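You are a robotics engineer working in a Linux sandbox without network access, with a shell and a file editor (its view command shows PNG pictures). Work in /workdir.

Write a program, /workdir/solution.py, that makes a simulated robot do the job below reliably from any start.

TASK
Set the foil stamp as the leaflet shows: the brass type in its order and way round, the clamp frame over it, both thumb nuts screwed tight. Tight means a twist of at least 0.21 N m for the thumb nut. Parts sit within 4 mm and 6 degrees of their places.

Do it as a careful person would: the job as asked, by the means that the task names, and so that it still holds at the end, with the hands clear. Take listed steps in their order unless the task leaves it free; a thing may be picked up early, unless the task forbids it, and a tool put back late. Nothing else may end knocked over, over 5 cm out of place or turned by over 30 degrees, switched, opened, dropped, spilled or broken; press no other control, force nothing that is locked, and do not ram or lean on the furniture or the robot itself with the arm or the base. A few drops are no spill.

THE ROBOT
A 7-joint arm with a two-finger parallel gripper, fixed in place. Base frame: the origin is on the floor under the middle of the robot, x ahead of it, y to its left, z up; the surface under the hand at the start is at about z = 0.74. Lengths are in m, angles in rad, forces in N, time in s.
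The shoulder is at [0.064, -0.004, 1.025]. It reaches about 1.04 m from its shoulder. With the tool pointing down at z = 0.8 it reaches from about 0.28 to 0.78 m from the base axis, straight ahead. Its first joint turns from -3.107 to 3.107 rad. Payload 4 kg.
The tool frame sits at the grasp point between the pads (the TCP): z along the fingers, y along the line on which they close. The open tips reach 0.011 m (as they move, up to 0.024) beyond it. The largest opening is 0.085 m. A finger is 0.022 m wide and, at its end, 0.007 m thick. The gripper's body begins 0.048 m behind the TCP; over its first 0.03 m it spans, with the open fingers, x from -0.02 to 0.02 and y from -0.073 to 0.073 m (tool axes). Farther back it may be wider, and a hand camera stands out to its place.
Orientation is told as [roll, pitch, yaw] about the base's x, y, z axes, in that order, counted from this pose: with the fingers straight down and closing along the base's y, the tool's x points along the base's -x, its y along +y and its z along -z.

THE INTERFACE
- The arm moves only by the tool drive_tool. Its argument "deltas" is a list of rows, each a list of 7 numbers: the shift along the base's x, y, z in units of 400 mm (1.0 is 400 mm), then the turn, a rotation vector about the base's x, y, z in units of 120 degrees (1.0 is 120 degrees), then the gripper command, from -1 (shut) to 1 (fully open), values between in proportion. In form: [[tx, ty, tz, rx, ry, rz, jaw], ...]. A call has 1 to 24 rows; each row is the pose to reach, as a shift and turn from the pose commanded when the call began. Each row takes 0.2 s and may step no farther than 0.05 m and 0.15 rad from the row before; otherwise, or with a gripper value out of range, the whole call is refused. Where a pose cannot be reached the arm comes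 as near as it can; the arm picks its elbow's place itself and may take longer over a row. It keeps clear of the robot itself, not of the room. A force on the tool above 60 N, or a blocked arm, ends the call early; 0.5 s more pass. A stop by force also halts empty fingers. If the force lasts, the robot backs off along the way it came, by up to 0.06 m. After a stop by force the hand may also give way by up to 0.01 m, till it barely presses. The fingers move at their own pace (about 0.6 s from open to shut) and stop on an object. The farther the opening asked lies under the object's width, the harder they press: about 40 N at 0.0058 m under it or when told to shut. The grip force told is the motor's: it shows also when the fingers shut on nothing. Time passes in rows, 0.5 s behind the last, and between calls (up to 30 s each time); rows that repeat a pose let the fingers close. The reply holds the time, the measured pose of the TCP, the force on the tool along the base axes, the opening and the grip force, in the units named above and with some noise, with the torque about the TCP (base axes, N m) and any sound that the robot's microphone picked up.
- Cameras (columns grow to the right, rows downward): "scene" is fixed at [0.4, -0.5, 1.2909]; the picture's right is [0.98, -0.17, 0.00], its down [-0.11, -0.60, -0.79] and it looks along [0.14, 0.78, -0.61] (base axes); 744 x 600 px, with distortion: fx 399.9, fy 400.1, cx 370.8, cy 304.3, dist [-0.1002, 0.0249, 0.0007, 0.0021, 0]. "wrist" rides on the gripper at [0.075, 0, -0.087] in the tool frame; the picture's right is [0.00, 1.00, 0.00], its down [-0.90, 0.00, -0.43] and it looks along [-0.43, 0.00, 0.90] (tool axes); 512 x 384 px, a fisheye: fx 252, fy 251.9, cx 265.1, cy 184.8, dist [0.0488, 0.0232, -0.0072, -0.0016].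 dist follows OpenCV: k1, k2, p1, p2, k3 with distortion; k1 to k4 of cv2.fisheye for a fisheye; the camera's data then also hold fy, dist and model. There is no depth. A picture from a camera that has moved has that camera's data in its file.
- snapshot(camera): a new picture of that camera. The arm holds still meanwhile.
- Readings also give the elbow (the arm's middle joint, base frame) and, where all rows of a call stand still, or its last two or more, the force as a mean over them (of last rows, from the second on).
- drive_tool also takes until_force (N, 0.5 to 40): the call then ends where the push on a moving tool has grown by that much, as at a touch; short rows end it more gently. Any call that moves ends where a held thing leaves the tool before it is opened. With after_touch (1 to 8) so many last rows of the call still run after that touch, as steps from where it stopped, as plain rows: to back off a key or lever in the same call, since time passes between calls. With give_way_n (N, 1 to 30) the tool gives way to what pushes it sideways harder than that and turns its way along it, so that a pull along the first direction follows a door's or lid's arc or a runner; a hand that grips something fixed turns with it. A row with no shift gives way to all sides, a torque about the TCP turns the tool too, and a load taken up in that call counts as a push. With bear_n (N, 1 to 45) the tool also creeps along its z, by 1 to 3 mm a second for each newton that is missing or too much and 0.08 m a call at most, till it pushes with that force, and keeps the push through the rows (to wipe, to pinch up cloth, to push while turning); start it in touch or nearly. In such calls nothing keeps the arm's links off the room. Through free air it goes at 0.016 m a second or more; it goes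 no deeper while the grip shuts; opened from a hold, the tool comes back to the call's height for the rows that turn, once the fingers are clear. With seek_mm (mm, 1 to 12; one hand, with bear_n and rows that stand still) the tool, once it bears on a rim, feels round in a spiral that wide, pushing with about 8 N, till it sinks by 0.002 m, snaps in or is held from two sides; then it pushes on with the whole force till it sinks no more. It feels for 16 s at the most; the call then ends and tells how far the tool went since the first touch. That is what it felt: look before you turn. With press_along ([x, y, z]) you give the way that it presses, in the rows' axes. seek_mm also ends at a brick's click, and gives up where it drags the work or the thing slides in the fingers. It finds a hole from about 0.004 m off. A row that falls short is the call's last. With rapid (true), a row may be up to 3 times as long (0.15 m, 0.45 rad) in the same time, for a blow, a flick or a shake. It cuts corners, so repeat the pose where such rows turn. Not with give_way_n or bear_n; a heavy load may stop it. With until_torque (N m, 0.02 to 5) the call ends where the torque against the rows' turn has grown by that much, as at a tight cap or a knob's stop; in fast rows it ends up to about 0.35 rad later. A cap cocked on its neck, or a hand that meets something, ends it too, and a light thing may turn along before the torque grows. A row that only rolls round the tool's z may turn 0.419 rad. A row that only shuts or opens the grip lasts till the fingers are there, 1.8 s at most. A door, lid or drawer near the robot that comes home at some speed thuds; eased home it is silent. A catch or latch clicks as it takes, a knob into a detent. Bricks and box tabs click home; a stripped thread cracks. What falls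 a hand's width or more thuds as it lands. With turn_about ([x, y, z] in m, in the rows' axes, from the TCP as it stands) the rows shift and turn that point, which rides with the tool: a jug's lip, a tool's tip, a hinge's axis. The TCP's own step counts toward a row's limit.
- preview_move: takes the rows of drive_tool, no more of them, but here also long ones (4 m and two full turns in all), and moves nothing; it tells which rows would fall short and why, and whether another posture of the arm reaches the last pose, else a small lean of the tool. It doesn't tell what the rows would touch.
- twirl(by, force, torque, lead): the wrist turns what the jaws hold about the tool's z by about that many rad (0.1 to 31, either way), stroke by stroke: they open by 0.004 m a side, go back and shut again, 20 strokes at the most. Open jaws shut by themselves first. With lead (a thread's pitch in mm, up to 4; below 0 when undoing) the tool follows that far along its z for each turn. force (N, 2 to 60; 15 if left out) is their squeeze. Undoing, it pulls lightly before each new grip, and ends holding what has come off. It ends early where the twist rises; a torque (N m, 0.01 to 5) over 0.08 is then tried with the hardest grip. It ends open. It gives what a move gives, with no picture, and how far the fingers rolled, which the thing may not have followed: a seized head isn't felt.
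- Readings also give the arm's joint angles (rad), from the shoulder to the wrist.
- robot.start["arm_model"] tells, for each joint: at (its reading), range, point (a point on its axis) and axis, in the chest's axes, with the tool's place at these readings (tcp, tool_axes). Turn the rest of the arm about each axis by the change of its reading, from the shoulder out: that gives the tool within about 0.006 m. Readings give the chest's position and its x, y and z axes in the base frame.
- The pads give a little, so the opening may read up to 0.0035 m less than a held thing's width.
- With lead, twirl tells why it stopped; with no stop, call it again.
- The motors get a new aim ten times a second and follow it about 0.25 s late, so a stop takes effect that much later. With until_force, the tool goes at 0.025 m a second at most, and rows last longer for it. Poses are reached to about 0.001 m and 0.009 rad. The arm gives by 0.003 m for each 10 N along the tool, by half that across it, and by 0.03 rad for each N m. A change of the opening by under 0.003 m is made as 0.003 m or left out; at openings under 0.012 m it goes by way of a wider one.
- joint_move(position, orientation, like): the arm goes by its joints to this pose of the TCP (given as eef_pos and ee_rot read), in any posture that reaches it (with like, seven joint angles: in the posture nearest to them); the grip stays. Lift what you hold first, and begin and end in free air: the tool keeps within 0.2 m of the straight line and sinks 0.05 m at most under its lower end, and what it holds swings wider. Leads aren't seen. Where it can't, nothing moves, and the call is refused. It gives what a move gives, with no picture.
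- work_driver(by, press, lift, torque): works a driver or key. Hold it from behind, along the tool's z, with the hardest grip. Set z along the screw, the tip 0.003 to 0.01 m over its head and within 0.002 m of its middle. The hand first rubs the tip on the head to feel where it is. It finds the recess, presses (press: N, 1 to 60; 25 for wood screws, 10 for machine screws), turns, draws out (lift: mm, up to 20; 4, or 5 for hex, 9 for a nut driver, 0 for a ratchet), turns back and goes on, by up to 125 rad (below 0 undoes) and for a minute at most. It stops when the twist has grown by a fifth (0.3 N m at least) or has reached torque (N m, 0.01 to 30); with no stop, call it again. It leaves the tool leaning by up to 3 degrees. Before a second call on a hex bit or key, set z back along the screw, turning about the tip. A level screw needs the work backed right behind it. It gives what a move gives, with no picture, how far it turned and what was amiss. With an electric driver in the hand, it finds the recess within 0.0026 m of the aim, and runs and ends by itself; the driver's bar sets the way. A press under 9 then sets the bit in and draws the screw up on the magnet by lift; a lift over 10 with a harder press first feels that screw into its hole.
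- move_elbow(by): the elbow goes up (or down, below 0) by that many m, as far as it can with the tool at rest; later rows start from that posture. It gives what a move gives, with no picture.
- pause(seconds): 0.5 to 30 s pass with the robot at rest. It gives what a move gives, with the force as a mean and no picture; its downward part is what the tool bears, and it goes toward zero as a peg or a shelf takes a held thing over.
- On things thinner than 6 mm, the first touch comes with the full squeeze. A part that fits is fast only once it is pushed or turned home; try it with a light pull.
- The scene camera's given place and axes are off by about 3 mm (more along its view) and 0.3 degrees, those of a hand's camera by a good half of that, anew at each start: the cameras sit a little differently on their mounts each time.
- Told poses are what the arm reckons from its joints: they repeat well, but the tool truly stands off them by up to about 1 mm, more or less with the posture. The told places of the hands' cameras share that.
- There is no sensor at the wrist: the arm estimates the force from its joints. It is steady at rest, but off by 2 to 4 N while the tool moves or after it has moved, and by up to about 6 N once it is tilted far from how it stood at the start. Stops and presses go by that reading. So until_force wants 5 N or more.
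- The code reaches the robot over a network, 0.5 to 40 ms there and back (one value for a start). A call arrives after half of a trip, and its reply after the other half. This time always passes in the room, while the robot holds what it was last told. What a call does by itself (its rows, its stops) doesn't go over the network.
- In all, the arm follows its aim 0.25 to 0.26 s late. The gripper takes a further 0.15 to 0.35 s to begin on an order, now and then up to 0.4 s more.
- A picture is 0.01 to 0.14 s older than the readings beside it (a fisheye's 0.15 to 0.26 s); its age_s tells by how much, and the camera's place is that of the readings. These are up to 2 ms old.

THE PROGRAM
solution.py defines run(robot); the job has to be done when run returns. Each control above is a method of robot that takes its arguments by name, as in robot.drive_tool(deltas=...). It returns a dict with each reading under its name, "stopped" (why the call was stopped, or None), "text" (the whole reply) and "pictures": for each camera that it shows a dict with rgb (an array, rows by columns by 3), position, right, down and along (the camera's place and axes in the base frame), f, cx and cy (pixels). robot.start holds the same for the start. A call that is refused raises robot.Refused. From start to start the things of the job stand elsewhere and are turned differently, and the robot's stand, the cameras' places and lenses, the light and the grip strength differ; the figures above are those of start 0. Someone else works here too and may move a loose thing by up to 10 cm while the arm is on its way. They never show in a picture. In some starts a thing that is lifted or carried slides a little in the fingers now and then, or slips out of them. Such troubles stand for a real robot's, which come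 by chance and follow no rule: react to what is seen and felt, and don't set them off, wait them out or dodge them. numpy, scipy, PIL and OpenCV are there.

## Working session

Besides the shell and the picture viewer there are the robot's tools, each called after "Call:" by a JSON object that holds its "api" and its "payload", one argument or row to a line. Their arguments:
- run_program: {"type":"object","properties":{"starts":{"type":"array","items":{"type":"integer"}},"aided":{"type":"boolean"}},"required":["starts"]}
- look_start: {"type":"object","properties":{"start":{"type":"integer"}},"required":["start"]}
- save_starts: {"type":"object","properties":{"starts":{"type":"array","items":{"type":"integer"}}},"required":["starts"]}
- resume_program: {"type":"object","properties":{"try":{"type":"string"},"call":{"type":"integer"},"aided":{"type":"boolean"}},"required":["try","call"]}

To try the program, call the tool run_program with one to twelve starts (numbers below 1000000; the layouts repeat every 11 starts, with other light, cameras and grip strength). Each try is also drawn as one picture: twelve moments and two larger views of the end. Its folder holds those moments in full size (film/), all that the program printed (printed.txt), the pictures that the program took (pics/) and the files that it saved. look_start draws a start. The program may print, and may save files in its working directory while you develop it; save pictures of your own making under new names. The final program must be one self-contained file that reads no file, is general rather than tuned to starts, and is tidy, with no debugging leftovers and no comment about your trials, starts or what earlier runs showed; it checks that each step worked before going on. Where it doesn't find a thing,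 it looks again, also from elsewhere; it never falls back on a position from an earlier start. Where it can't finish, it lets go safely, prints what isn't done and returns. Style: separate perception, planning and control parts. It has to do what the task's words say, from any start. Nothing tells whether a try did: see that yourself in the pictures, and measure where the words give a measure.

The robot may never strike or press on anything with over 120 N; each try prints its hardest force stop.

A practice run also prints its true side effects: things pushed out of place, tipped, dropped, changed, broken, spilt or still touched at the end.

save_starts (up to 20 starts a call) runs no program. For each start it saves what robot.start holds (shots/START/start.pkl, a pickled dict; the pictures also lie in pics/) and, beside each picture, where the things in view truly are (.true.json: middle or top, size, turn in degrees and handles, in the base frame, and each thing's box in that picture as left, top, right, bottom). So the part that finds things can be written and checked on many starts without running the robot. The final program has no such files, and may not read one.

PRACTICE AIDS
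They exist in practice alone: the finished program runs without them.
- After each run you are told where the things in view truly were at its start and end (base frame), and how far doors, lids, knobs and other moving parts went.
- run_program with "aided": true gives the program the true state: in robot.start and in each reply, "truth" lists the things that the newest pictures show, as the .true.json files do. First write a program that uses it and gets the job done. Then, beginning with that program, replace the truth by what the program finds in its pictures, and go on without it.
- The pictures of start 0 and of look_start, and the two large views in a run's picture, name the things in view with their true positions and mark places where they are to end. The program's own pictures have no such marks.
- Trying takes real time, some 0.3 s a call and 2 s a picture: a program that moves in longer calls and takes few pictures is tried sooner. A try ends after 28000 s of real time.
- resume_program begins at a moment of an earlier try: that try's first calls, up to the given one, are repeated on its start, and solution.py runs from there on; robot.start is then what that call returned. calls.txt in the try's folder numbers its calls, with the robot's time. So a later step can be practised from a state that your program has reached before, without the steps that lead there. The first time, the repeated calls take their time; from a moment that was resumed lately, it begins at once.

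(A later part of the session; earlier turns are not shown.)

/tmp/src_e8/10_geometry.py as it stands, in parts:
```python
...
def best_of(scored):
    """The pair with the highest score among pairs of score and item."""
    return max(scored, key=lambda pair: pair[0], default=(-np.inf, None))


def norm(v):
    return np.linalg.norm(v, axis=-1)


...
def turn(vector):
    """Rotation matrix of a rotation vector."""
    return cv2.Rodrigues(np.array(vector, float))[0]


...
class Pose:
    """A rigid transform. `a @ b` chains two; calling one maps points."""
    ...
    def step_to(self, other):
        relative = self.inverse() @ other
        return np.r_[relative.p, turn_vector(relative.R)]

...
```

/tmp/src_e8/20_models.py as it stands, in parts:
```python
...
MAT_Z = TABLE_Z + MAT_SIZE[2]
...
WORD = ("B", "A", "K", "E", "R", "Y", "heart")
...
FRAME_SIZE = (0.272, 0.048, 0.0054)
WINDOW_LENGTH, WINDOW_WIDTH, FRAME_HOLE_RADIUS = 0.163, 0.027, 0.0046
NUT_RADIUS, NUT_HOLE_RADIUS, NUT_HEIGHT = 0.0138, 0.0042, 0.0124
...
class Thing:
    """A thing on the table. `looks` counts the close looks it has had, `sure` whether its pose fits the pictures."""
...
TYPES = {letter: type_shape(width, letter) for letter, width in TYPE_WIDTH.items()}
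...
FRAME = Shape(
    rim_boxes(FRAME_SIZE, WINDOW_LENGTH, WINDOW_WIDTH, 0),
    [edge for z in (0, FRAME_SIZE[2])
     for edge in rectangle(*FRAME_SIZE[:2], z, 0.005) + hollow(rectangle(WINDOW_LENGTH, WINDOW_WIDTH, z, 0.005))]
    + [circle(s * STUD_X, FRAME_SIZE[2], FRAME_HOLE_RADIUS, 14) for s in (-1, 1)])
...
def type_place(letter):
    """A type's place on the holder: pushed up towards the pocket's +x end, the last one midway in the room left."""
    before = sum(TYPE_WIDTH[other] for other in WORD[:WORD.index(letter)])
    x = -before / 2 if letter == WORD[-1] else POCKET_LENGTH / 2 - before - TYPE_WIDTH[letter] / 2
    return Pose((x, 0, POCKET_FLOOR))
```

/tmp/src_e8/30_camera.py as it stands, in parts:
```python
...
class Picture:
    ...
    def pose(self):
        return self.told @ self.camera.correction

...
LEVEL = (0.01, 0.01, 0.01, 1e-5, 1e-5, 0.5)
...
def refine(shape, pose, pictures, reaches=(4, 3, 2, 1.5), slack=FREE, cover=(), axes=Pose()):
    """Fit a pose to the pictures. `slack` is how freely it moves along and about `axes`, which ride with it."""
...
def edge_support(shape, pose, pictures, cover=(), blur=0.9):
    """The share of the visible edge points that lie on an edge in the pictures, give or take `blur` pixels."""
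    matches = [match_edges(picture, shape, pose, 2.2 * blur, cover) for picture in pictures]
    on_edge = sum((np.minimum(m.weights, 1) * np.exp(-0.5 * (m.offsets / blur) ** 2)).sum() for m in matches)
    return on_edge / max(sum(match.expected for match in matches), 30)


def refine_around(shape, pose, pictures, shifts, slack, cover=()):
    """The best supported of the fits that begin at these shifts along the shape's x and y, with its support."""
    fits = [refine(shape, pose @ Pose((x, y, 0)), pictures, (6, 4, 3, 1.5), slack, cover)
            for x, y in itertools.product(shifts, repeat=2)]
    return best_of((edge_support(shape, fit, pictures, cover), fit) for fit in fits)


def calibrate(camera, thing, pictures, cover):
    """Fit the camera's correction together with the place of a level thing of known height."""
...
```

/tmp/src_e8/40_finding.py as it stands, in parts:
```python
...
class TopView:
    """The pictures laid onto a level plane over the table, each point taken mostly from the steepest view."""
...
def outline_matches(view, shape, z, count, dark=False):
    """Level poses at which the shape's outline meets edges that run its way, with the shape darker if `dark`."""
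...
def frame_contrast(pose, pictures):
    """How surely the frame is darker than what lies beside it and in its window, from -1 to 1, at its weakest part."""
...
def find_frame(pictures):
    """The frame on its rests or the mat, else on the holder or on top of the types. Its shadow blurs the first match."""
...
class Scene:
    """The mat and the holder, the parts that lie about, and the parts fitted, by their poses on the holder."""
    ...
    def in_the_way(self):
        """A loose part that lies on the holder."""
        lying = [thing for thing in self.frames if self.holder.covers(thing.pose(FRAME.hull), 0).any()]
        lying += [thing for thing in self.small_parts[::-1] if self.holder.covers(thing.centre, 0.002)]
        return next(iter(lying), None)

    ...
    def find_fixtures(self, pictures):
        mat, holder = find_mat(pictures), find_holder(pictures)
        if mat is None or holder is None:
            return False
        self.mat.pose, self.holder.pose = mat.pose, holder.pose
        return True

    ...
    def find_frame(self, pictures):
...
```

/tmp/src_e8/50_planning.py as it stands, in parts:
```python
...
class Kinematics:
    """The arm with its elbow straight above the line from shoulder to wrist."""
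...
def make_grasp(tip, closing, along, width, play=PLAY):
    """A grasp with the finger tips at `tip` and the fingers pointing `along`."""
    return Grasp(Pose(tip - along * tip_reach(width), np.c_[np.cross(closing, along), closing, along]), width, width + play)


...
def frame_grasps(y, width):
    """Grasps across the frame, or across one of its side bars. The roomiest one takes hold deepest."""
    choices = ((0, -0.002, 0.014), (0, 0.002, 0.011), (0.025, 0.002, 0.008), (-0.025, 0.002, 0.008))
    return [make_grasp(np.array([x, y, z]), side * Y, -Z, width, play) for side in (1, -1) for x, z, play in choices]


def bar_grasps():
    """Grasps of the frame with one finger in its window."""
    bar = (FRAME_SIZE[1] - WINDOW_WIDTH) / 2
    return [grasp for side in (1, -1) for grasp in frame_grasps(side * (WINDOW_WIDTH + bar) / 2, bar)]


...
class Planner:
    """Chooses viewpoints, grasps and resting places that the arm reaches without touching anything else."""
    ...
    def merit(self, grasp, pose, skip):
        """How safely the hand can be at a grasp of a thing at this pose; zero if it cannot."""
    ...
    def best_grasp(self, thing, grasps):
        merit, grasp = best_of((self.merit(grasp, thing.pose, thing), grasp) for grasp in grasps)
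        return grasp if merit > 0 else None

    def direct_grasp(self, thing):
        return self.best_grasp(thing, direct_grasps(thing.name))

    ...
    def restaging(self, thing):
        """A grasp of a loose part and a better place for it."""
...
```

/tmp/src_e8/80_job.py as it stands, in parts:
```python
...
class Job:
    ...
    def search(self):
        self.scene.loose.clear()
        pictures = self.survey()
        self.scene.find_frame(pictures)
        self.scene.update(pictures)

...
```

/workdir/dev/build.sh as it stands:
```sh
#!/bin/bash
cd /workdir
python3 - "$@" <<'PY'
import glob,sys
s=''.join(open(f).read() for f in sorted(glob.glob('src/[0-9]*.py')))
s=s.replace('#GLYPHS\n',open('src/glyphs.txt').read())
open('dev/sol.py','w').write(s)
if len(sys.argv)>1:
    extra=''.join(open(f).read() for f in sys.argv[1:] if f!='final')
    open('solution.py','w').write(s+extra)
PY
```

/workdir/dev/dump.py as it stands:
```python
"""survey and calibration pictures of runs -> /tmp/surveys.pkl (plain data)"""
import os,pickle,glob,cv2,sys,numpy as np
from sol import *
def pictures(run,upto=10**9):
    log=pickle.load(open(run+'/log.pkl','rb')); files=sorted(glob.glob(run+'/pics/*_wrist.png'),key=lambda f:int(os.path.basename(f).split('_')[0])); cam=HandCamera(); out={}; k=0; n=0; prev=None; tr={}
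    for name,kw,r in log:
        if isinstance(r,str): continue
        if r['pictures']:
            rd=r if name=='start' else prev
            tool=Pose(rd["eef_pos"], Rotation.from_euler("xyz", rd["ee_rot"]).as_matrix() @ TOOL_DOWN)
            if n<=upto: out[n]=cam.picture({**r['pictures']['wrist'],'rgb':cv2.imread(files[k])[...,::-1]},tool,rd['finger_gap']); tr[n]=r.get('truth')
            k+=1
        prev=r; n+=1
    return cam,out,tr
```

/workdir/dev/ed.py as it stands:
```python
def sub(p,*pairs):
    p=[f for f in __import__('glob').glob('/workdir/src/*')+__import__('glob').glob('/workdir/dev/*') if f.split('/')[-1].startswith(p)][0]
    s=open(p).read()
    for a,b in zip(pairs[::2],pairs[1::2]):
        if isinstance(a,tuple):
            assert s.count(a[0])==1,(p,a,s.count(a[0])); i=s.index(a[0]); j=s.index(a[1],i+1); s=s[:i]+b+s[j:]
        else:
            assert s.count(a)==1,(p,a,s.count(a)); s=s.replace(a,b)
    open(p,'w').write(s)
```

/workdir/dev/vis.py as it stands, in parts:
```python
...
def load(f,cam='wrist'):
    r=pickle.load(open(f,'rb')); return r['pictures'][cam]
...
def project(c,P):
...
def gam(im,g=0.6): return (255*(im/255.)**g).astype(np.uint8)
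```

```bash
cd /workdir && grep -n -A32 "CHAOS drop nut" runs/020_start142/trace.txt | cut -c1-190; cat dev/p3.py
```

```text
167:[629 t=881] CHAOS drop nut [ 692.2 -117.1  828.9]
168-[632 t=885] MISHAP travel the arm was stopped on its way (chaos)
169-[643 t=900] examine nut?(692,-117) -> GONE err[ 22.9 -23.  -17.8] yaw0.0 tilt0/180 | nut?(495,-171) nut?(666,-74) nut(670,-93,t10) nut?(618,-98)
170-[646 t=908] confirm nut False d[0.0 0.0 0.0]r[0.0 0.0 0.0] sup 0.46 err[0.9 1.  1.2] yaw0.0 tilt10/180
171-[646 t=908] pick nut False lean 10 gap 0.0395 grip 0.1 q[-0.07, 0.792, 0.106, 1.419, -0.056, 0.756, -1.405]
172-[655 t=920] examine nut?(670,-93,t10) -> nut(668,-93,t6) err[-0.6  1.3 -0.1] yaw0.0 tilt6/180
173-[657 t=929] move_elbow  [-0.29, 1.011, -0.257, 0.939, 0.157, 1.292, 1.662] None
174-[659 t=930] confirm nut True d[-0.1 -0.2 0.1]r[0.1 -0.1 -0.0] sup 0.64 err[-0.7  1.1  0. ] yaw0.0 tilt6/180
175-[664 t=934] look_in_hand nut d[0.5 -0.2 0.0]r[-0.0 -0.0 -0.0] free d[-0.0 -0.1 0.3]r[0.0 -1.6 0.0] bias d[-0.5 -0.0 -3.3]r[0.0 14.7 -0.0] sup 0.46 err[-0.7  1.  -0.1] yaw0.0 tilt6/180
176-[665 t=936] pick nut True lean 6 gap 0.0275 grip 29.2 q[-0.29, 1.033, -0.257, 0.981, 0.164, 1.23, 1.655]
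177-[669 t=948] move_elbow  [0.112, 0.901, 0.279, 1.312, -0.23, 1.115, -2.941] None
178-[671 t=949] look_in_hand nut d[0.5 -0.0 -0.0]r[-0.0 0.0 -0.0] free d[-0.1 -0.0 0.5]r[0.0 -1.7 0.0] bias d[-1.0 0.0 -3.3]r[0.0 14.7 -0.0] sup 0.52 err[-0.1  1.3 -0.1] yaw0.0 tilt0/175
179-[673 t=952] lower 1.2 d[0.2 0.5 -1.2]r[0.0 -0.0 -0.1] F[-1.1, -1.5, 0.2]
180-[675 t=954] put_down at [591.6 -17.6 748. ] tilt 0
181-[683 t=969] move_elbow  [-0.209, 0.949, -0.148, 1.159, 0.14, 1.042, 1.501] None
182-[685 t=970] examine nut?(666,-74) -> GONE err[ 74.8 -55.9   0.2] yaw0.0 tilt0/180 | nut?(495,-171) nut?(618,-98) nut?(525,-168) nut?(592,-17)
183-[695 t=985] move_elbow  [-0.155, 0.703, 0.307, 1.777, -0.311, 0.71, -1.311] None
184-[697 t=986] examine nut?(495,-171) -> nut(497,-170) err[-0.1  1.4  0.2] yaw0.0 tilt0/0
185-[701 t=992] confirm nut True d[-0.3 -0.0 -0.0]r[0.0 -0.0 -0.0] sup 0.77 err[-0.4  1.4  0.2] yaw0.0 tilt0/0
186-[706 t=997] look_in_hand nut d[-0.3 -0.1 -0.0]r[-0.0 0.0 -0.0] free d[1.3 -0.0 -1.4]r[-0.0 -1.3 0.0] bias d[1.3 0.0 -1.6]r[0.0 -0.6 0.0] sup 0.73 err[-0.1  0.4  0.5] yaw0.0 tilt0/0
187-[707 t=998] pick nut True lean 0 gap 0.028 grip 29.8 q[-0.483, 0.74, -0.173, 1.765, 0.199, 0.654, 0.192]
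188-[710 t=1003] look_in_hand nut d[-0.0 0.0 -0.0]r[-0.0 0.0 -0.0] free d[0.6 -0.0 -0.9]r[-0.0 -0.1 -0.0] bias d[1.3 0.0 -1.6]r[0.0 -0.6 0.0] sup 0.62 err[0.3 0.5 0.3] yaw0.0 tilt0/1
189-[710 t=1003] track_holder True d[0.0 0.2 0.0]r[0.0 -0.0 -0.1] sup 0.93
190-[715 t=1011] lower 0.4 d[-0.9 0.1 -0.4]r[0.0 -0.1 0.0] F[-1.7, -1.6, 1.7]
191-[716 t=1062] twirl 13.5 0.23 -> (13.509, False) strokes 5 z 0.7961 None
192-[718 t=1122] twirl 13.5 0.23 -> (13.265, False) strokes 5 z 0.7924 None
193-[720 t=1191] twirl 13.5 0.23 -> (11.17, True) strokes 6 z 0.7925 the twist at the wrist rose to the torque asked for
194-[722 t=1199] twirl 1 0.42 -> (0.995, False) strokes 1 z 0.7923 None
195-[723 t=1212] twirl 1 0.23 -> (0.035, True) strokes 2 z 0.7925 the twist at the wrist rose to the torque asked for
196-[733 t=1225] track_holder True d[0.4 -0.2 0.0]r[-0.0 -0.0 0.1] sup 0.90
197-[733 t=1225] measure_nut True 18.654765864649786 [([0.748, 0.76], 107.0), ([0.766, 0.779], 39.0)]
198-[742 t=1237] examine nut?(618,-98) -> nut?(618,-98) err[-74.2  22.3 -17.8] yaw0.0 tilt0/0 | nut?(618,-98) nut?(592,-17)
199-[751 t=1250] examine nut?(592,-17) -> nut(591,-17) err[-0.1  1.3  0.2] yaw0.0 tilt0/180
import pickle,numpy as np,time,sys
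from sol import *
import off
np.set_printoptions(suppress=True,precision=2,linewidth=200)
start=pickle.load(open('runs/015_start5/log.pkl','rb'))[0][2]
kin=Kinematics(start); cam=HandCamera(); cam.mounts=[off.MOUNT]
from replay import replay
m,j=replay('runs/015_start5',until=43)
print(j.scene.mat.pose.p,j.scene.mat.pose.yaw,kin.shoulder)
sc=Scene(); sc.mat.pose=Pose(j.scene.mat.pose.p,j.scene.mat.pose.R); sc.holder.pose=flat_pose((.642,-.1,.748),-np.pi/2)
fr=Thing('frame',FRAME,flat_pose((.537,-.1,.756),-np.pi/2),True); sc.frame_rests=[Thing("rest", REST, fr.pose @ Pose(X * x)) for x in (-REST_X, REST_X)]
pl=Planner(kin,cam,sc); rng=np.random.default_rng(int(sys.argv[1]))
t=time.time(); print(len(all_grasps(BLANKS['B'])),time.time()-t)
import collections; res=collections.defaultdict(list)
for it in range(int(sys.argv[2])):
    L=WORD[rng.integers(7)]; k=rng.integers(4)
    p=np.array([rng.uniform(.36,.76),rng.uniform(-.5,.5),0])
    if norm(p)>.83 or sc.holder.covers(p,.04) or fr.covers(p,.04) or -.02<sc.beyond_mat(p)<.02: continue
    R=turn(Z*rng.uniform(0,TAU))@turn([Z*0,Y*np.pi/2,X*np.radians(104),X*np.pi][k]*rng.choice([-1,1]))
    th=Thing(L,BLANKS[L],resting(BLANKS[L],R,p,sc.ground(p).z),True); sc.loose=[fr,th]; n=0; t=time.time(); tm=0; seq=[]
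    while n<5 and not (th.pose.tilt<.01 and pl.direct_grasp(th)):
        t=time.time(); plan=pl.restaging(th); tm=max(tm,time.time()-t)
        l0=plan and lean_of(th.pose@plan[0].hold)
        if plan is None: n=-n-1; break
        r=plan[1]; lie=min((l for ls in LIES for l in ls),key=lambda l:angle_between(turn(l)[2],r.R[2]))
        Rn=turn(turn_onto(r.R@turn(lie)[2],Z))@r.R; Rn=turn(Z*rng.normal()*.04)@Rn
        th.pose=resting(th.shape,Rn,r(th.shape.centre),MAT_Z); n+=1; seq.append((lie.round(1).tolist(),round(np.degrees(l0)),round(np.degrees(lean_of(r@plan[0].hold))),plan[0].hold.R[:,1].round(1).tolist()))
    res[k].append(n)
    if n<0 or n>3 or tm>8: print(L,k,p[:2],round(norm(p),3),'z',R[:,2],n,round(tm,1),seq)
for k in sorted(res): print(k,collections.Counter(res[k]))
```

```bash
cd /workdir && cat > dev/n1.py <<'EOF'
from dump import *
import vis, off
cam,ps,tr=pictures('runs/020_start142',770)
first=[ps[k] for k in sorted(ps)][1:12]; sc=Scene(); sc.find_fixtures(first[:5]); sc.calibrate(cam,first[5:])
rows=[]
for ks in ([k for k in ps if 686<=k<=706],[k for k in ps if 743<=k<=765]):
    row=[]
    for k in ks[:5]:
        t=[x for x in tr[k] or [] if 'nut' in x['name']]
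        aim=np.array([.497,-.17]) if k<720 else np.array([.591,-.017])
        t=min(t,key=lambda x:norm(np.array(x['centre'][:2])-aim)); print(k,t)
        p=ps[k]; c=p.project(np.array(t['centre'])); o=np.round(c).astype(int)-45
        im=cv2.copyMakeBorder(p.rgb,99,99,99,99,0)[o[1]+99:o[1]+189,o[0]+99:o[0]+189]
        row.append(vis.gam(np.clip(cv2.resize(im,None,fx=3.2,fy=3.2,interpolation=cv2.INTER_CUBIC),0,255),.7))
    rows.append(np.hstack(row))
w=min(r.shape[1] for r in rows)
cv2.imwrite('/tmp/n1.png',np.vstack([r[:,:w] for r in rows])[...,::-1])
EOF
./py dev/n1.py | cut -c1-260
```

```text
688 {'name': 'thumb nut', 'centre': [0.497, -0.171, 0.746], 'size': [0.028, 0.028, 0.012], 'yaw': -30.0, 'tilt': 0, 'foot_top_z': [0.74, 0.752]}
692 {'name': 'thumb nut', 'centre': [0.497, -0.171, 0.746], 'size': [0.028, 0.028, 0.012], 'yaw': -30.0, 'tilt': 0, 'foot_top_z': [0.74, 0.752]}
697 {'name': 'thumb nut', 'centre': [0.497, -0.171, 0.746], 'size': [0.028, 0.028, 0.012], 'yaw': -30.0, 'tilt': 0, 'foot_top_z': [0.74, 0.752]}
701 {'name': 'thumb nut', 'centre': [0.497, -0.171, 0.746], 'size': [0.028, 0.028, 0.012], 'yaw': -30.0, 'tilt': 0, 'foot_top_z': [0.74, 0.752]}
706 {'name': 'thumb nut', 'centre': [0.497, -0.17, 0.746], 'size': [0.028, 0.028, 0.012], 'yaw': -30.0, 'tilt': 0, 'foot_top_z': [0.74, 0.753]}
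745 {'name': 'thumb nut', 'centre': [0.591, -0.018, 0.754], 'size': [0.028, 0.028, 0.012], 'yaw': 107.0, 'tilt': 180, 'foot_top_z': [0.748, 0.76]}
748 {'name': 'thumb nut', 'centre': [0.591, -0.018, 0.754], 'size': [0.028, 0.028, 0.012], 'yaw': 107.0, 'tilt': 180, 'foot_top_z': [0.748, 0.76]}
751 {'name': 'thumb nut', 'centre': [0.591, -0.018, 0.754], 'size': [0.028, 0.028, 0.012], 'yaw': 107.0, 'tilt': 180, 'foot_top_z': [0.748, 0.76]}
754 {'name': 'thumb nut', 'centre': [0.591, -0.018, 0.754], 'size': [0.028, 0.028, 0.012], 'yaw': 107.0, 'tilt': 180, 'foot_top_z': [0.748, 0.76]}
759 {'name': 'thumb nut', 'centre': [0.591, -0.018, 0.754], 'size': [0.028, 0.028, 0.012], 'yaw': 107.0, 'tilt': 180, 'foot_top_z': [0.748, 0.761]}
```

View /tmp/n1.png

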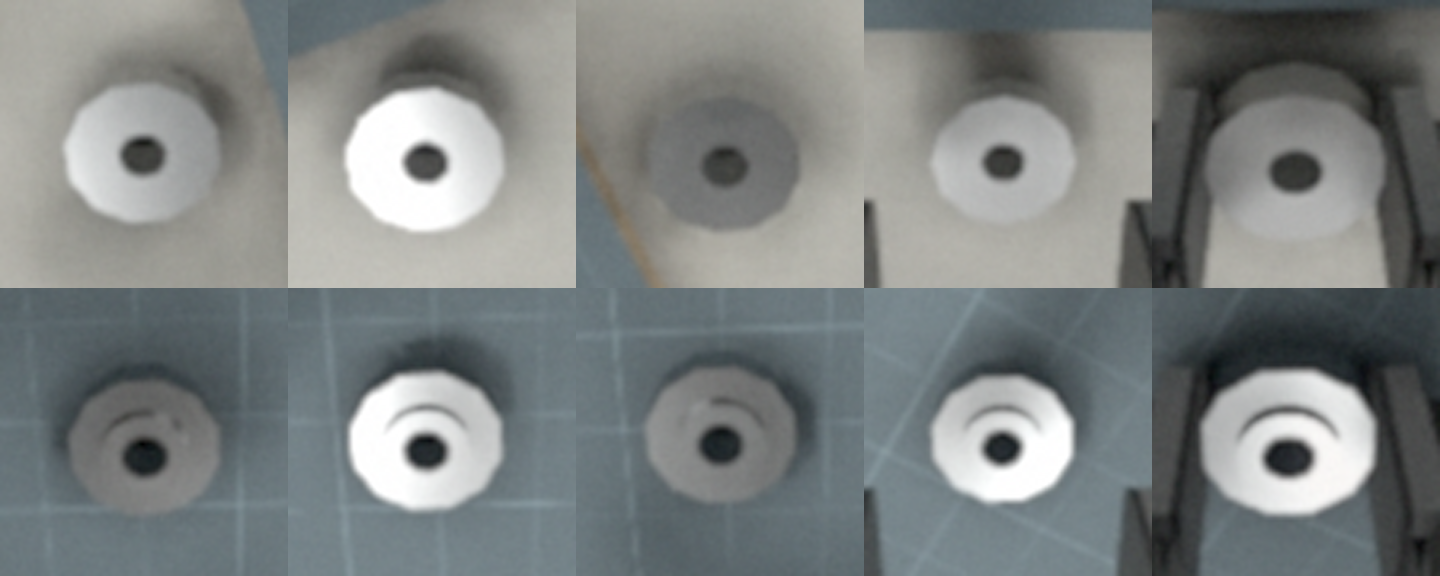

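```bash
cd /workdir && for s in 133 134 138 139 141 144; do echo == $s; grep -A7 "CHAOS drop frame" runs/020_start$s/trace.txt | cut -c1-200; done; cat > dev/n2.py <<'EOF'
from dump import *
import re
data={}
for s in (133,134,138,139,141,144):
    run=f'runs/020_start{s}'; T=open(run+'/trace.txt').read(); m=re.search(r'\[(\d+) t=\d+\] CHAOS drop frame',T)
    if not m: continue
    n=int(m[1]); cam,ps,tr=pictures(run,n+60)
    first=[ps[k] for k in sorted(ps)][1:12]; sc=Scene(); sc.find_fixtures(first[:5]); sc.calibrate(cam,first[5:]); sc.find_frame(first)
    ks=[k for k in ps if k>n]; print(s,ks,[x for x in tr[ks[0]] if 'frame' in x['name']], sc.holder.pose.p)
    data[s]=([ps[k] for k in ks[:8]],[x for x in tr[ks[0]] if 'frame' in x['name']][0],sc)
pickle.dump(data,open('/tmp/lean.pkl','wb'))
cv2.imwrite('/tmp/n2.png',np.vstack([np.hstack([p.rgb for p in d[0][:3]]) for d in list(data.values())[:3]])[...,::-1])
EOF
./py dev/n2.py
```

```text
== 133
== 134
[351 t=494] CHAOS drop frame [605.8 100.4 829.4]
[354 t=498] MISHAP travel the arm was stopped on its way (chaos)
[365 t=512] examine frame?(606,102) -> 
[373 t=534] track_holder True d[0.1 0.2 -0.0]r[-0.0 0.0 -0.2] sup 0.72
[373 t=534] measure_fitted B True [0.73 0.53]
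[373 t=534] measure_fitted A True [0.77 0.57]
[373 t=534] measure_fitted K True [ 0.69 -0.11]
[373 t=534] measure_fitted E True [ 0.21 -0.13]
== 138
[387 t=549] CHAOS drop frame [656.4  50.5 829.8]
[390 t=552] MISHAP travel the arm was stopped on its way (chaos)
[401 t=566] examine frame?(656,51) -> 
[409 t=588] track_holder True d[-0.4 0.0 0.0]r[0.0 0.0 0.0] sup 0.71
[409 t=588] measure_fitted B True [0.01 0.71]
[409 t=588] measure_fitted A True [0.39 0.28]
[409 t=588] measure_fitted K True [0.31 0.47]
[409 t=588] measure_fitted E True [ 0.71 -0.06]
== 139
[362 t=492] CHAOS drop frame [605.7 101.4 830.3]
[365 t=496] MISHAP travel the arm was stopped on its way (chaos)
[376 t=510] examine frame?(605,102) -> frame(602,101,t11)err[-0.2  0.4 -6. ] yaw-0.2 tilt12/23
[385 t=524] examine nut?(546,18) -> GONE err[-3.  87.4  0.2] yaw0.0 tilt0/0 | nut?(482,-203) nut?(545,-70) frame(602,101,t11)
[394 t=536] examine nut?(545,-70) -> nut(549,-68) err[0.2 0.7 0.2] yaw0.0 tilt0/0
[397 t=542] confirm nut True d[-0.1 -0.6 -0.0]r[-0.0 0.0 0.0] sup 0.87 err[0.1 0.2 0.2] yaw0.0 tilt0/0
[402 t=547] look_in_hand nut d[0.5 0.2 0.0]r[-0.0 0.0 -0.0] free d[-0.1 0.0 0.1]r[-0.0 0.1 -0.0] bias d[-0.3 -0.0 0.3]r[-0.0 0.4 -0.0] sup 0.82 err[ 1.2 -0.1 -1. ] yaw0.0 tilt0/2
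[403 t=548] pick nut True lean 0 gap 0.0281 grip 37.8 q[-0.403, 0.803, -0.428, 1.658, 0.443, 0.782, 1.342]
== 141
[454 t=630] CHAOS drop frame [655.6  50.2 830.2]
[457 t=633] MISHAP travel the arm was stopped on its way (chaos)
[468 t=646] examine frame?(656,51) -> frame?(656,51)err[ 2.2 -0.2 -2.5] yaw-1.0 tilt0/24
[477 t=660] examine frame?(656,51) -> frame?(655,51)err[ 1.3  0.1 -4.6] yaw0.1 tilt0/24
[486 t=675] examine frame?(655,51) -> 
[494 t=697] track_holder True d[1.1 0.2 0.0]r[-0.0 0.0 -0.1] sup 0.64
[494 t=697] measure_fitted B True [0.58 0.17]
[494 t=697] measure_fitted A True [0.55 0.31]
== 144
[362 t=511] CHAOS drop frame [605.2 100.1 830.1]
[365 t=515] MISHAP travel the arm was stopped on its way (chaos)
[376 t=528] examine frame?(605,101) -> 
[384 t=551] track_holder True d[0.2 0.2 0.0]r[0.0 0.0 -0.1] sup 0.69
[384 t=551] measure_fitted B True [ 0.09 -0.15]
[384 t=551] measure_fitted A True [0.49 0.54]
[384 t=551] measure_fitted K True [ 0.33 -0.13]
[384 t=551] measure_fitted E True [-0.38  0.47]
134 [359, 362, 365, 369, 373, 378, 381, 384, 387, 392, 395, 399, 402, 407, 410] [{'name': 'clamp frame', 'centre': [0.602, 0.102, 0.759], 'size': [0.272, 0.048, 0.005], 'yaw': -90.0, 'tilt': 22, 'foot_top_z': [0.748, 0.771]}] [0.64178226 0.10040486 0.748     ]
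138 [395, 398, 401, 405, 409, 414, 417, 420, 423, 428, 431, 435, 438, 443, 446] [{'name': 'clamp frame', 'centre': [0.652, 0.05, 0.76], 'size': [0.272, 0.048, 0.005], 'yaw': -90.0, 'tilt': 23, 'foot_top_z': [0.748, 0.771]}] [0.69228127 0.05071205 0.74799999]
139 [370, 373, 376, 379, 382, 385, 388, 391, 394, 397, 402, 409, 417, 420] [{'name': 'clamp frame', 'centre': [0.602, 0.101, 0.76], 'size': [0.272, 0.048, 0.005], 'yaw': -90.0, 'tilt': 23, 'foot_top_z': [0.748, 0.771]}] [0.64196399 0.10065958 0.748     ]
141 [462, 465, 468, 471, 474, 477, 480, 483, 486, 490, 494, 499, 502, 505, 508, 512] [{'name': 'clamp frame', 'centre': [0.654, 0.051, 0.76], 'size': [0.272, 0.048, 0.005], 'yaw': -90.0, 'tilt': 24, 'foot_top_z': [0.748, 0.772]}] [0.69236904 0.0505504  0.74799999]
144 [370, 373, 376, 380, 384, 389, 392, 395, 398, 403, 406, 410, 413, 418, 421] [{'name': 'clamp frame', 'centre': [0.603, 0.1, 0.76], 'size': [0.272, 0.048, 0.005], 'yaw': -90.0, 'tilt': 24, 'foot_top_z': [0.748, 0.772]}] [0.64183891 0.10049356 0.74799999][ WARN:0@58.071] global loadsave.cpp:1063 imwrite_ Unsupported depth image for selected encoder is fallbacked to CV_8U.
```

View /tmp/n2.png

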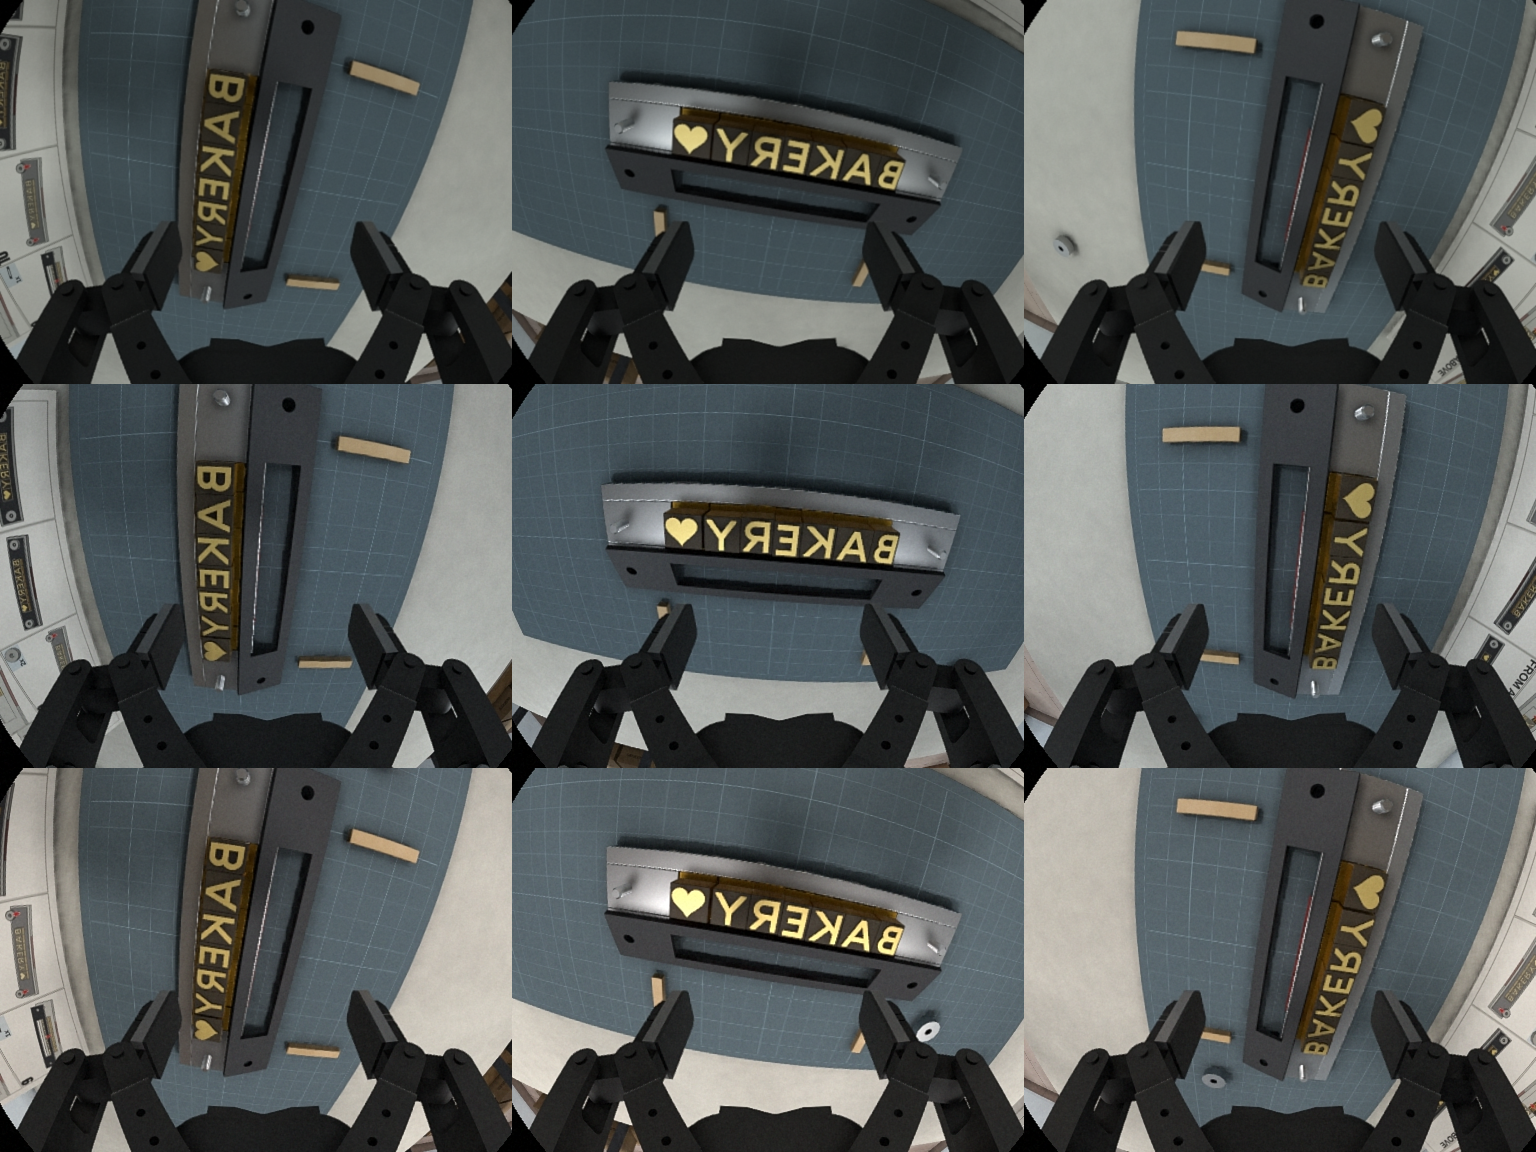

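```bash
cd /workdir && cat > dev/n3.py <<'EOF'
from dump import *
import time
np.set_printoptions(suppress=True,precision=1,linewidth=200)
data=pickle.load(open('/tmp/lean.pkl','rb'))
for s,(ps,t,sc) in data.items():
  for name,q in (('close',ps[:3]),):
    R=turn(-Y*np.radians(t['tilt']))@turn(Z*np.radians(t['yaw'])); true=Pose(np.array(t['centre'])-R@FRAME.centre,R)
    fit=refine(FRAME,true,q); print(s,name,'true',true.step_to(fit)*1e3,'sup %.2f con %.2f'%(edge_support(FRAME,fit,q),frame_contrast(fit,q)))
    for z in MAT_Z + np.array([0.006, 0.018, 0.032]):
        for rough in outline_matches(TopView(q, z + FRAME_SIZE[2], 0.003), FRAME, z, 2, dark=True):
            sup,pose=refine_around(FRAME, rough, q, np.linspace(-0.01, 0.01, 5), LEVEL)
            t0=time.time()
            out=[]
            for base in (rough,pose):
                fits=[refine(FRAME,base@Pose((0,y,0),turn(X*r)),q,(6,4,3,2,1.5)) for r in (-.4,-.15,.15,.4) for y in (-.005,0,.005)]
                b,f=best_of((edge_support(FRAME,f,q),f) for f in fits); out.append('%.2f d%.1f tilt%.0f con%.2f'%(b,norm(f.p-fit.p)*1e3,np.degrees(f.tilt),frame_contrast(f,q)))
            print('   %.3f'%z,(rough.p-true.p)*1e3,'level %.2f con %.2f'%(sup,frame_contrast(pose,q)),(pose.p-true.p)*1e3,out,round(time.time()-t0,1))
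EOF
./py dev/n3.py
```

```text
134 close true [-0.6 -0.3 -0.   9.  -0.7  0.3] sup 0.82 con 0.16
   0.754 [ 5.  -5.9 -2.5] level 0.46 con 0.36 [-1.5  0.5 -7.6] ['0.82 d0.0 tilt23 con0.16', '0.82 d0.0 tilt23 con0.16'] 2.3
   0.754 [  5.  -32.9  -2.5] level 0.48 con -0.18 [ -1.4 -23.4 -10.5] ['0.62 d34.4 tilt22 con-0.11', '0.62 d22.3 tilt22 con-0.09'] 2.3
   0.766 [ 5.6 -2.9  9.5] level 0.44 con -0.04 [-4.1  0.2  6.3] ['0.82 d0.0 tilt23 con0.16', '0.82 d0.0 tilt23 con0.16'] 2.2
   0.766 [ 2.6 33.1  9.5] level 0.32 con -0.05 [-3.4 42.5  5.5] ['0.57 d34.3 tilt23 con-0.08', '0.61 d43.2 tilt23 con-0.08'] 2.1
   0.780 [ 4.8 -2.9 23.5] level 0.33 con 0.08 [ 8.7 -3.1 21.5] ['0.40 d19.0 tilt23 con-0.16', '0.37 d21.9 tilt9 con0.05'] 1.7
   0.780 [40.8  9.1 23.5] level 0.42 con -0.16 [35.4 -1.7 19.2] ['0.42 d45.8 tilt22 con-0.40', '0.46 d45.1 tilt26 con-0.31'] 1.8
138 close true [-0.8  0.3 -0.8 -1.1  2.8 -1.2] sup 0.84 con 0.11
   0.754 [ 5.8 -5.1 -3.5] level 0.49 con 0.21 [-2.5  0.8 -0.6] ['0.71 d3.9 tilt23 con0.13', '0.84 d0.0 tilt23 con0.11'] 1.8
   0.754 [  5.8 -32.1  -3.5] level 0.49 con -0.14 [ -0.9 -21.4 -10.9] ['0.66 d34.4 tilt23 con-0.12', '0.56 d23.2 tilt18 con0.01'] 1.9
   0.766 [ 6.4 -2.1  8.5] level 0.46 con -0.13 [-3.   0.8  6. ] ['0.72 d1.4 tilt24 con0.06', '0.84 d0.0 tilt23 con0.11'] 1.9
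   0.766 [ 6.4 33.9  8.5] level 0.41 con -0.09 [-3.1 43.3  6. ] ['0.51 d33.4 tilt23 con-0.15', '0.66 d42.8 tilt23 con-0.07'] 2.0
   0.780 [ 5.6 -5.1 22.5] level 0.43 con 0.05 [  6.  -15.3  20.5] ['0.44 d22.8 tilt2 con0.09', '0.45 d27.9 tilt28 con0.11'] 1.8
   0.780 [ 5.6  6.9 22.5] level 0.43 con 0.08 [ 5.9 17.3 20.1] ['0.44 d22.5 tilt2 con0.10', '0.45 d23.8 tilt22 con-0.23'] 1.9
139 close true [-0.5 -0.3 -0.7 -5.8  1.4  0.7] sup 0.85 con 0.16
   0.754 [ 4.6 -4.7 -3.5] level 0.49 con 0.43 [-1.5  0.5 -5.5] ['0.82 d0.6 tilt23 con0.15', '0.85 d0.0 tilt23 con0.16'] 1.9
   0.754 [  4.6 -34.7  -3.5] level 0.46 con 0.03 [ -1.3 -38.6  -8.5] ['0.65 d35.5 tilt23 con-0.06', '0.65 d40.3 tilt23 con-0.13'] 1.8
   0.766 [ 5.2 -1.7  8.5] level 0.52 con -0.27 [-3.9  0.5  6. ] ['0.56 d4.0 tilt15 con0.11', '0.85 d0.0 tilt23 con0.16'] 2.1
   0.766 [ 5.2 34.3  8.5] level 0.47 con -0.05 [-3.9 34.6  6.1] ['0.48 d34.2 tilt20 con-0.02', '0.65 d34.7 tilt23 con-0.10'] 2.0
   0.780 [40.4 10.3 22.5] level 0.48 con -0.19 [35.5 -0.2 18. ] ['0.47 d50.1 tilt29 con-0.10', '0.53 d44.5 tilt26 con-0.25'] 2.0
   0.780 [ 4.4  7.3 22.5] level 0.42 con 0.11 [ 8.8 -3.9 21.4] ['0.47 d20.6 tilt23 con-0.28', '0.46 d22.4 tilt10 con0.14'] 2.0
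141 close true [ 0.   0.4 -0.7  7.9  1.9  1.4] sup 0.72 con 0.30
   0.754 [ 6.7 -5.9 -3.5] level 0.36 con 0.38 [ 1.1 -0.2 -2.7] ['0.49 d5.5 tilt21 con0.36', '0.72 d0.0 tilt24 con0.30'] 2.3
   0.754 [ 6.7 33.1 -3.5] level 0.37 con -0.18 [-0.7 27.9 -8. ] ['0.44 d34.2 tilt19 con-0.03', '0.45 d28.1 tilt19 con-0.03'] 2.1
   0.766 [ 4.3 -2.9  8.5] level 0.34 con -0.10 [-5.3  0.   5.7] ['0.49 d2.9 tilt17 con0.16', '0.48 d2.9 tilt17 con0.17'] 2.0
   0.766 [ 4.3 33.1  8.5] level 0.33 con -0.00 [ 0.1 33.7 10.8] ['0.39 d35.0 tilt28 con-0.05', '0.37 d34.4 tilt33 con-0.10'] 2.2
   0.780 [39.5 24.1 22.5] level 0.39 con -0.06 [33.8 34.1 21.3] ['0.43 d49.9 tilt27 con-0.24', '0.49 d52.8 tilt12 con-0.11'] 1.8
   0.780 [39.5  9.1 22.5] level 0.42 con -0.24 [45.4 -0.6 18.2] ['0.44 d44.5 tilt26 con-0.40', '0.47 d43.2 tilt24 con-0.18'] 1.9
144 close true [-0.2  0.2 -0.4 -1.6  1.   0.8] sup 0.76 con 0.23
   0.754 [ 6.7 -4.8 -3.5] level 0.38 con 0.06 [-0.2 -8.8 -6.8] ['0.53 d3.8 tilt23 con0.27', '0.61 d6.5 tilt24 con0.21'] 1.9
   0.754 [ 6.7  7.2 -3.5] level 0.38 con 0.38 [ 0.4  0.1 -4. ] ['0.57 d8.5 tilt24 con0.25', '0.76 d0.0 tilt24 con0.23'] 2.0
   0.766 [ 4.3 -1.8  8.5] level 0.36 con -0.10 [-4.1  0.1  7.5] ['0.54 d3.1 tilt16 con0.08', '0.76 d0.0 tilt24 con0.23'] 1.9
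   0.766 [ 4.3 31.2  8.5] level 0.35 con -0.01 [ 9.1 42.5  4.5] ['0.37 d34.8 tilt13 con-0.10', '0.39 d43.9 tilt24 con0.02'] 1.8
   0.780 [ 6.5 -4.8 22.5] level 0.31 con 0.12 [ 5.6 -5.8 21.3] ['0.38 d22.4 tilt17 con0.12', '0.38 d22.1 tilt29 con0.11'] 1.7
   0.780 [39.5 10.2 22.5] level 0.41 con -0.21 [34.6  0.1 18.3] ['0.43 d40.9 tilt9 con-0.16', '0.43 d37.4 tilt21 con-0.20'] 1.8
```

```bash
cd /workdir && cat > dev/e10.py <<'EOF'
from ed import sub
sub('40_', ("def find_frame(pictures):\n", "# ---- The small parts"), '''def fit_frame(pictures, rough):
    """Quality and pose of the frame near a rough, level pose, which its shadow may have drawn aside."""
    _, level = refine_around(FRAME, rough, pictures, np.linspace(-0.01, 0.01, 5), LEVEL)
    tipped = [refine(FRAME, level @ Pose(Y * y, turn(X * roll)), pictures, (6, 4, 3, 2, 1.5))
              for roll, y in itertools.product((0, -0.4, 0.4), (0, -0.005, 0.005))]
    support, pose = best_of((edge_support(FRAME, pose, pictures) - 0.05 * (pose is not level), pose)
                            for pose in [level] + tipped if pose is level or pose.tilt > 0.03)
    return support + frame_contrast(pose, pictures), pose


def find_frame(pictures):
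    """The frame on its rests or the mat, else on the holder or on top of the types."""
    roughs = (rough for z in MAT_Z + np.array([0.006, 0.018, 0.032])
              for rough in outline_matches(TopView(pictures, z + FRAME_SIZE[2], 0.003), FRAME, z, 2, dark=True))
    quality, pose = 0.7, None
    for rough in roughs:
        quality, pose = best_of([(quality, pose), fit_frame(pictures, rough)])
        if quality > 1.15:
            break
    return pose and Thing("frame", FRAME, pose, quality > 0.85 and edge_support(FRAME, pose, pictures) > 0.55)


''')
EOF
./py dev/e10.py && dev/build.sh && cat > dev/n4.py <<'EOF'
from dump import *
import time
np.set_printoptions(suppress=True,precision=1,linewidth=200)
data=pickle.load(open('/tmp/lean.pkl','rb'))
for s,(ps,t,sc) in data.items():
    t0=time.time(); f=find_frame(ps[:3]); print(s,f and (f.sure,(f.centre-t['centre'])*1e3,round(np.degrees(f.pose.tilt)),t['tilt']),round(time.time()-t0,1))
    if f:
        sc.loose=[f]; sc.fitted=[Thing(l,TYPES[l],type_place(l)) for l in WORD]
        start=pickle.load(open(f'runs/020_start{s}/log.pkl','rb'))[0][2]
        pl=Planner(Kinematics(start),ps[0].camera,sc); plan=pl.restaging(f); print('   plan',plan and (plan[0].hold.p*1e3,plan[0].width,plan[0].opening), sc.in_the_way() is f, [round(pl.merit(g,f.pose,f),2) for g in bar_grasps()])
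for s,(a,b) in {134:(374,393),138:(410,429),144:(385,404)}.items():
    cam,ps,tr=pictures(f'runs/020_start{s}',b); first=[ps[k] for k in sorted(ps)][1:12]; sc=Scene(); sc.find_fixtures(first[:5]); sc.calibrate(cam,first[5:])
    q=[ps[k] for k in ps if k>a]; t=data[s][1]; t0=time.time(); f=find_frame(q); print('survey',s,len(q),f and (f.sure,(f.centre-t['centre'])*1e3,round(np.degrees(f.pose.tilt)),t['tilt']),round(time.time()-t0,1))
EOF
./py dev/n4.py; ./py dev/f8.py | head -40
```

```text
134 (np.True_, array([-0.3,  0.6, -0.2]), 23, 22) 16.1
   plan None True [0, 0, 0, 0, 0, 0, 0, 0, 0, 0, 0, 0, 0, 0, 0, 0]
138 (np.True_, array([ 0.6,  0.8, -0.6]), 23, 23) 13.3
   plan None True [0, 0, 0, 0, 0, 0, 0, 0, 0, 0, 0, 0, 0, 0, 0, 0]
139 (np.True_, array([-0. ,  0.5, -0.8]), 23, 23) 14.8
   plan None True [0, 0, 0, 0, 0, 0, 0, 0, 0, 0, 0, 0, 0, 0, 0, 0]
141 (np.True_, array([ 0.6, -0. , -0.5]), 24, 24) 15.1
   plan None True [0, 0, 0, 0, 0, 0, 0, 0, 0, 0, 0, 0, 0, 0, 0, 0]
144 (np.True_, array([ 0.4,  0.2, -0.3]), 24, 24) 16.2
   plan None True [0, 0, 0, 0, 0, 0, 0, 0, 0, 0, 0, 0, 0, 0, 0, 0]
survey 134 5 (np.False_, array([ 0.3,  0.7, -0. ]), 23, 22) 25.7
survey 138 5 None 25.8
survey 144 5 (np.False_, array([0.7, 0.6, 0. ]), 24, 24) 26.4
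runs/014_start2 True True True [-0.   0.2  0.4] [90.2  0. ] 0.85 0.79 2.3 8.4
runs/014_start7 True True True [-0.2  0.2  0.4] [90.  0.] 0.77 0.66 1.8 7.5
runs/015_start0 True True True [0.  0.3 0.6] [90.  0.] 0.73 0.79 1.8 7.6
runs/015_start3 True True True [-0.9  0.8  0.6] [90.1  0. ] 0.73 0.79 1.9 7.9
runs/015_start4 True True True [-0.2  1.4  0.4] [90.1  0. ] 0.72 0.84 2.1 8.5
runs/015_start5 True True True [-0.2  0.2  0.5] [90.1  0. ] 0.74 0.76 2.0 8.6
runs/015_start8 True True True [-0.8  0.   0.7] [89.9  0. ] 0.79 0.81 2.2 8.4
runs/015_start9 True True True [-0.  -0.2  0.4] [90.1  0. ] 0.75 0.75 1.8 7.4
runs/016_start1 True True True [-0.5  0.2  0.6] [90.  0.] 0.82 0.78 1.8 7.2
runs/016_start10 True True True [-0.4  0.6  0.5] [90.  0.] 0.74 0.80 1.8 8.0
runs/016_start3 True True True [-1.   0.9  0.5] [90.  0.] 0.73 0.78 2.3 8.5
runs/016_start5 True True True [-0.2  0.2  0.5] [90.  0.] 0.74 0.77 1.9 7.8
runs/016_start6 True True True [ 0.4 -0.   0.4] [89.9  0. ] 0.74 0.77 2.0 7.9
runs/016_start8 True True True [-0.8  0.1  0.7] [89.9  0. ] 0.78 0.82 2.3 8.6
016_start1 3 (np.True_, array([-0.4, -0.6,  0.6]), array([68.5,  0. ]), np.float64(0.8163309854774345), 0.8781086802482605)
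015_start8 3 (np.True_, array([-0.6, -0.1,  2.4]), array([90. , 10.6]), np.float64(0.7359825730751983), 0.38346487283706665)
015_start4 3 (np.True_, array([0.4, 1.6, 0.7]), array([90.1,  8.8]), np.float64(0.6823326447192473), 0.4042266607284546)
runs/014_start2 True 0.83 1.00
runs/014_start7 True 0.82 1.00
runs/015_start0 True 0.68 1.00
runs/015_start4 True 0.67 1.00
runs/015_start8 True 0.80 1.00
runs/015_start9 True 0.78 1.00
runs/016_start1 True 0.83 1.00
runs/016_start10 True 0.79 1.00
runs/016_start5 True 0.74 1.00
runs/016_start6 True 0.76 1.00
runs/016_start8 True 0.80 1.00
```

```bash
cd /workdir && cat > dev/e11.py <<'EOF'
from ed import sub
sub('50_', ("def bar_grasps():\n", "@cache\ndef direct_grasps"), '''def bar_grasps():
    """Grasps of the frame with one finger in its window."""
    return [grasp for side in (1, -1) for grasp in frame_grasps(side * FRAME_BAR_Y, FRAME_BAR)]


def corner_grasps():
    """Grasps across the corners of a side bar, for a frame that leans with this bar on the mat."""
    grasps = []
    for y, side, roll in itertools.product((FRAME_BAR_Y, -FRAME_BAR_Y), (1, -1), (0.2, 0.3, 0.4, 0.5)):
        _, closing, up = turn(X * roll * np.sign(y)).T
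        width = np.abs(closing) @ (0, FRAME_BAR, FRAME_SIZE[2])
        grasps.append(make_grasp((0, y, FRAME_SIZE[2] / 2) - 0.002 * up, side * closing, -up, width, 0.009))
    return grasps


''', "self.direct_grasp(thing) or self.best_grasp(thing, bar_grasps())", """(self.direct_grasp(thing) or self.best_grasp(thing, bar_grasps())
                     or self.best_grasp(thing, corner_grasps()))""", "grasp = (self.direct", "grasp = (self.direct")
sub('20_', "NUT_RADIUS, NUT_HOLE_RADIUS, NUT_HEIGHT =", "FRAME_BAR, FRAME_BAR_Y = (FRAME_SIZE[1] - WINDOW_WIDTH) / 2, (FRAME_SIZE[1] + WINDOW_WIDTH) / 4\nNUT_RADIUS, NUT_HOLE_RADIUS, NUT_HEIGHT =")
EOF
./py dev/e11.py && dev/build.sh && sed -i 's/for g in bar_grasps()/for g in corner_grasps()/; /^for s,(a,b)/,$d' dev/n4.py && sed -i 's/plan\[0\].opening)/plan[0].opening,round(np.degrees(lean_of(f.pose@plan[0].hold))),pl.ease(plan[1]@plan[0].hold),pl.clearance(plan[1]@plan[0].hold,.024,f))/' dev/n4.py && ./py dev/n4.py
```

```text
134 (np.True_, array([-0.3,  0.6, -0.2]), 23, 22) 14.9
   plan None True [0, 0, 0, 0, 0, 0, 0, 0, 0, 0, 0, 0, 0, 0, 0, 0]
138 (np.True_, array([ 0.6,  0.8, -0.6]), 23, 23) 13.2
   plan (array([ 0. , 10.4, 22.4]), np.float64(0.011773999485497007), np.float64(0.020773999485497005), 0, np.float64(0.3451812946972377), np.float64(0.0011425444300270822)) True [0, 0, np.float64(1.7), 0, 0, 0, np.float64(1.7), 0, 0, 0, 0, 0, 0, 0, 0, 0]
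139 (np.True_, array([-0. ,  0.5, -0.8]), 23, 23) 12.9
   plan (array([ 0. , 10.4, 22.4]), np.float64(0.011773999485497007), np.float64(0.020773999485497005), 0, np.float64(0.48396377466998275), np.float64(0.0015169259200173168)) True [0, 0, np.float64(1.67), 0, 0, 0, np.float64(1.67), 0, 0, 0, 0, 0, 0, 0, 0, 0]
141 (np.True_, array([ 0.6, -0. , -0.5]), 24, 24) 14.5
   plan None True [0, 0, 0, 0, 0, 0, 0, 0, 0, 0, 0, 0, 0, 0, 0, 0]
144 (np.True_, array([ 0.4,  0.2, -0.3]), 24, 24) 15.1
   plan (array([ 0. , 10.4, 22.4]), np.float64(0.011773999485497007), np.float64(0.020773999485497005), 1, np.float64(0.4850005712342489), np.float64(0.0011742752053377449)) True [0, 0, np.float64(1.65), 0, 0, 0, np.float64(1.65), 0, 0, 0, 0, 0, 0, 0, 0, 0]
```

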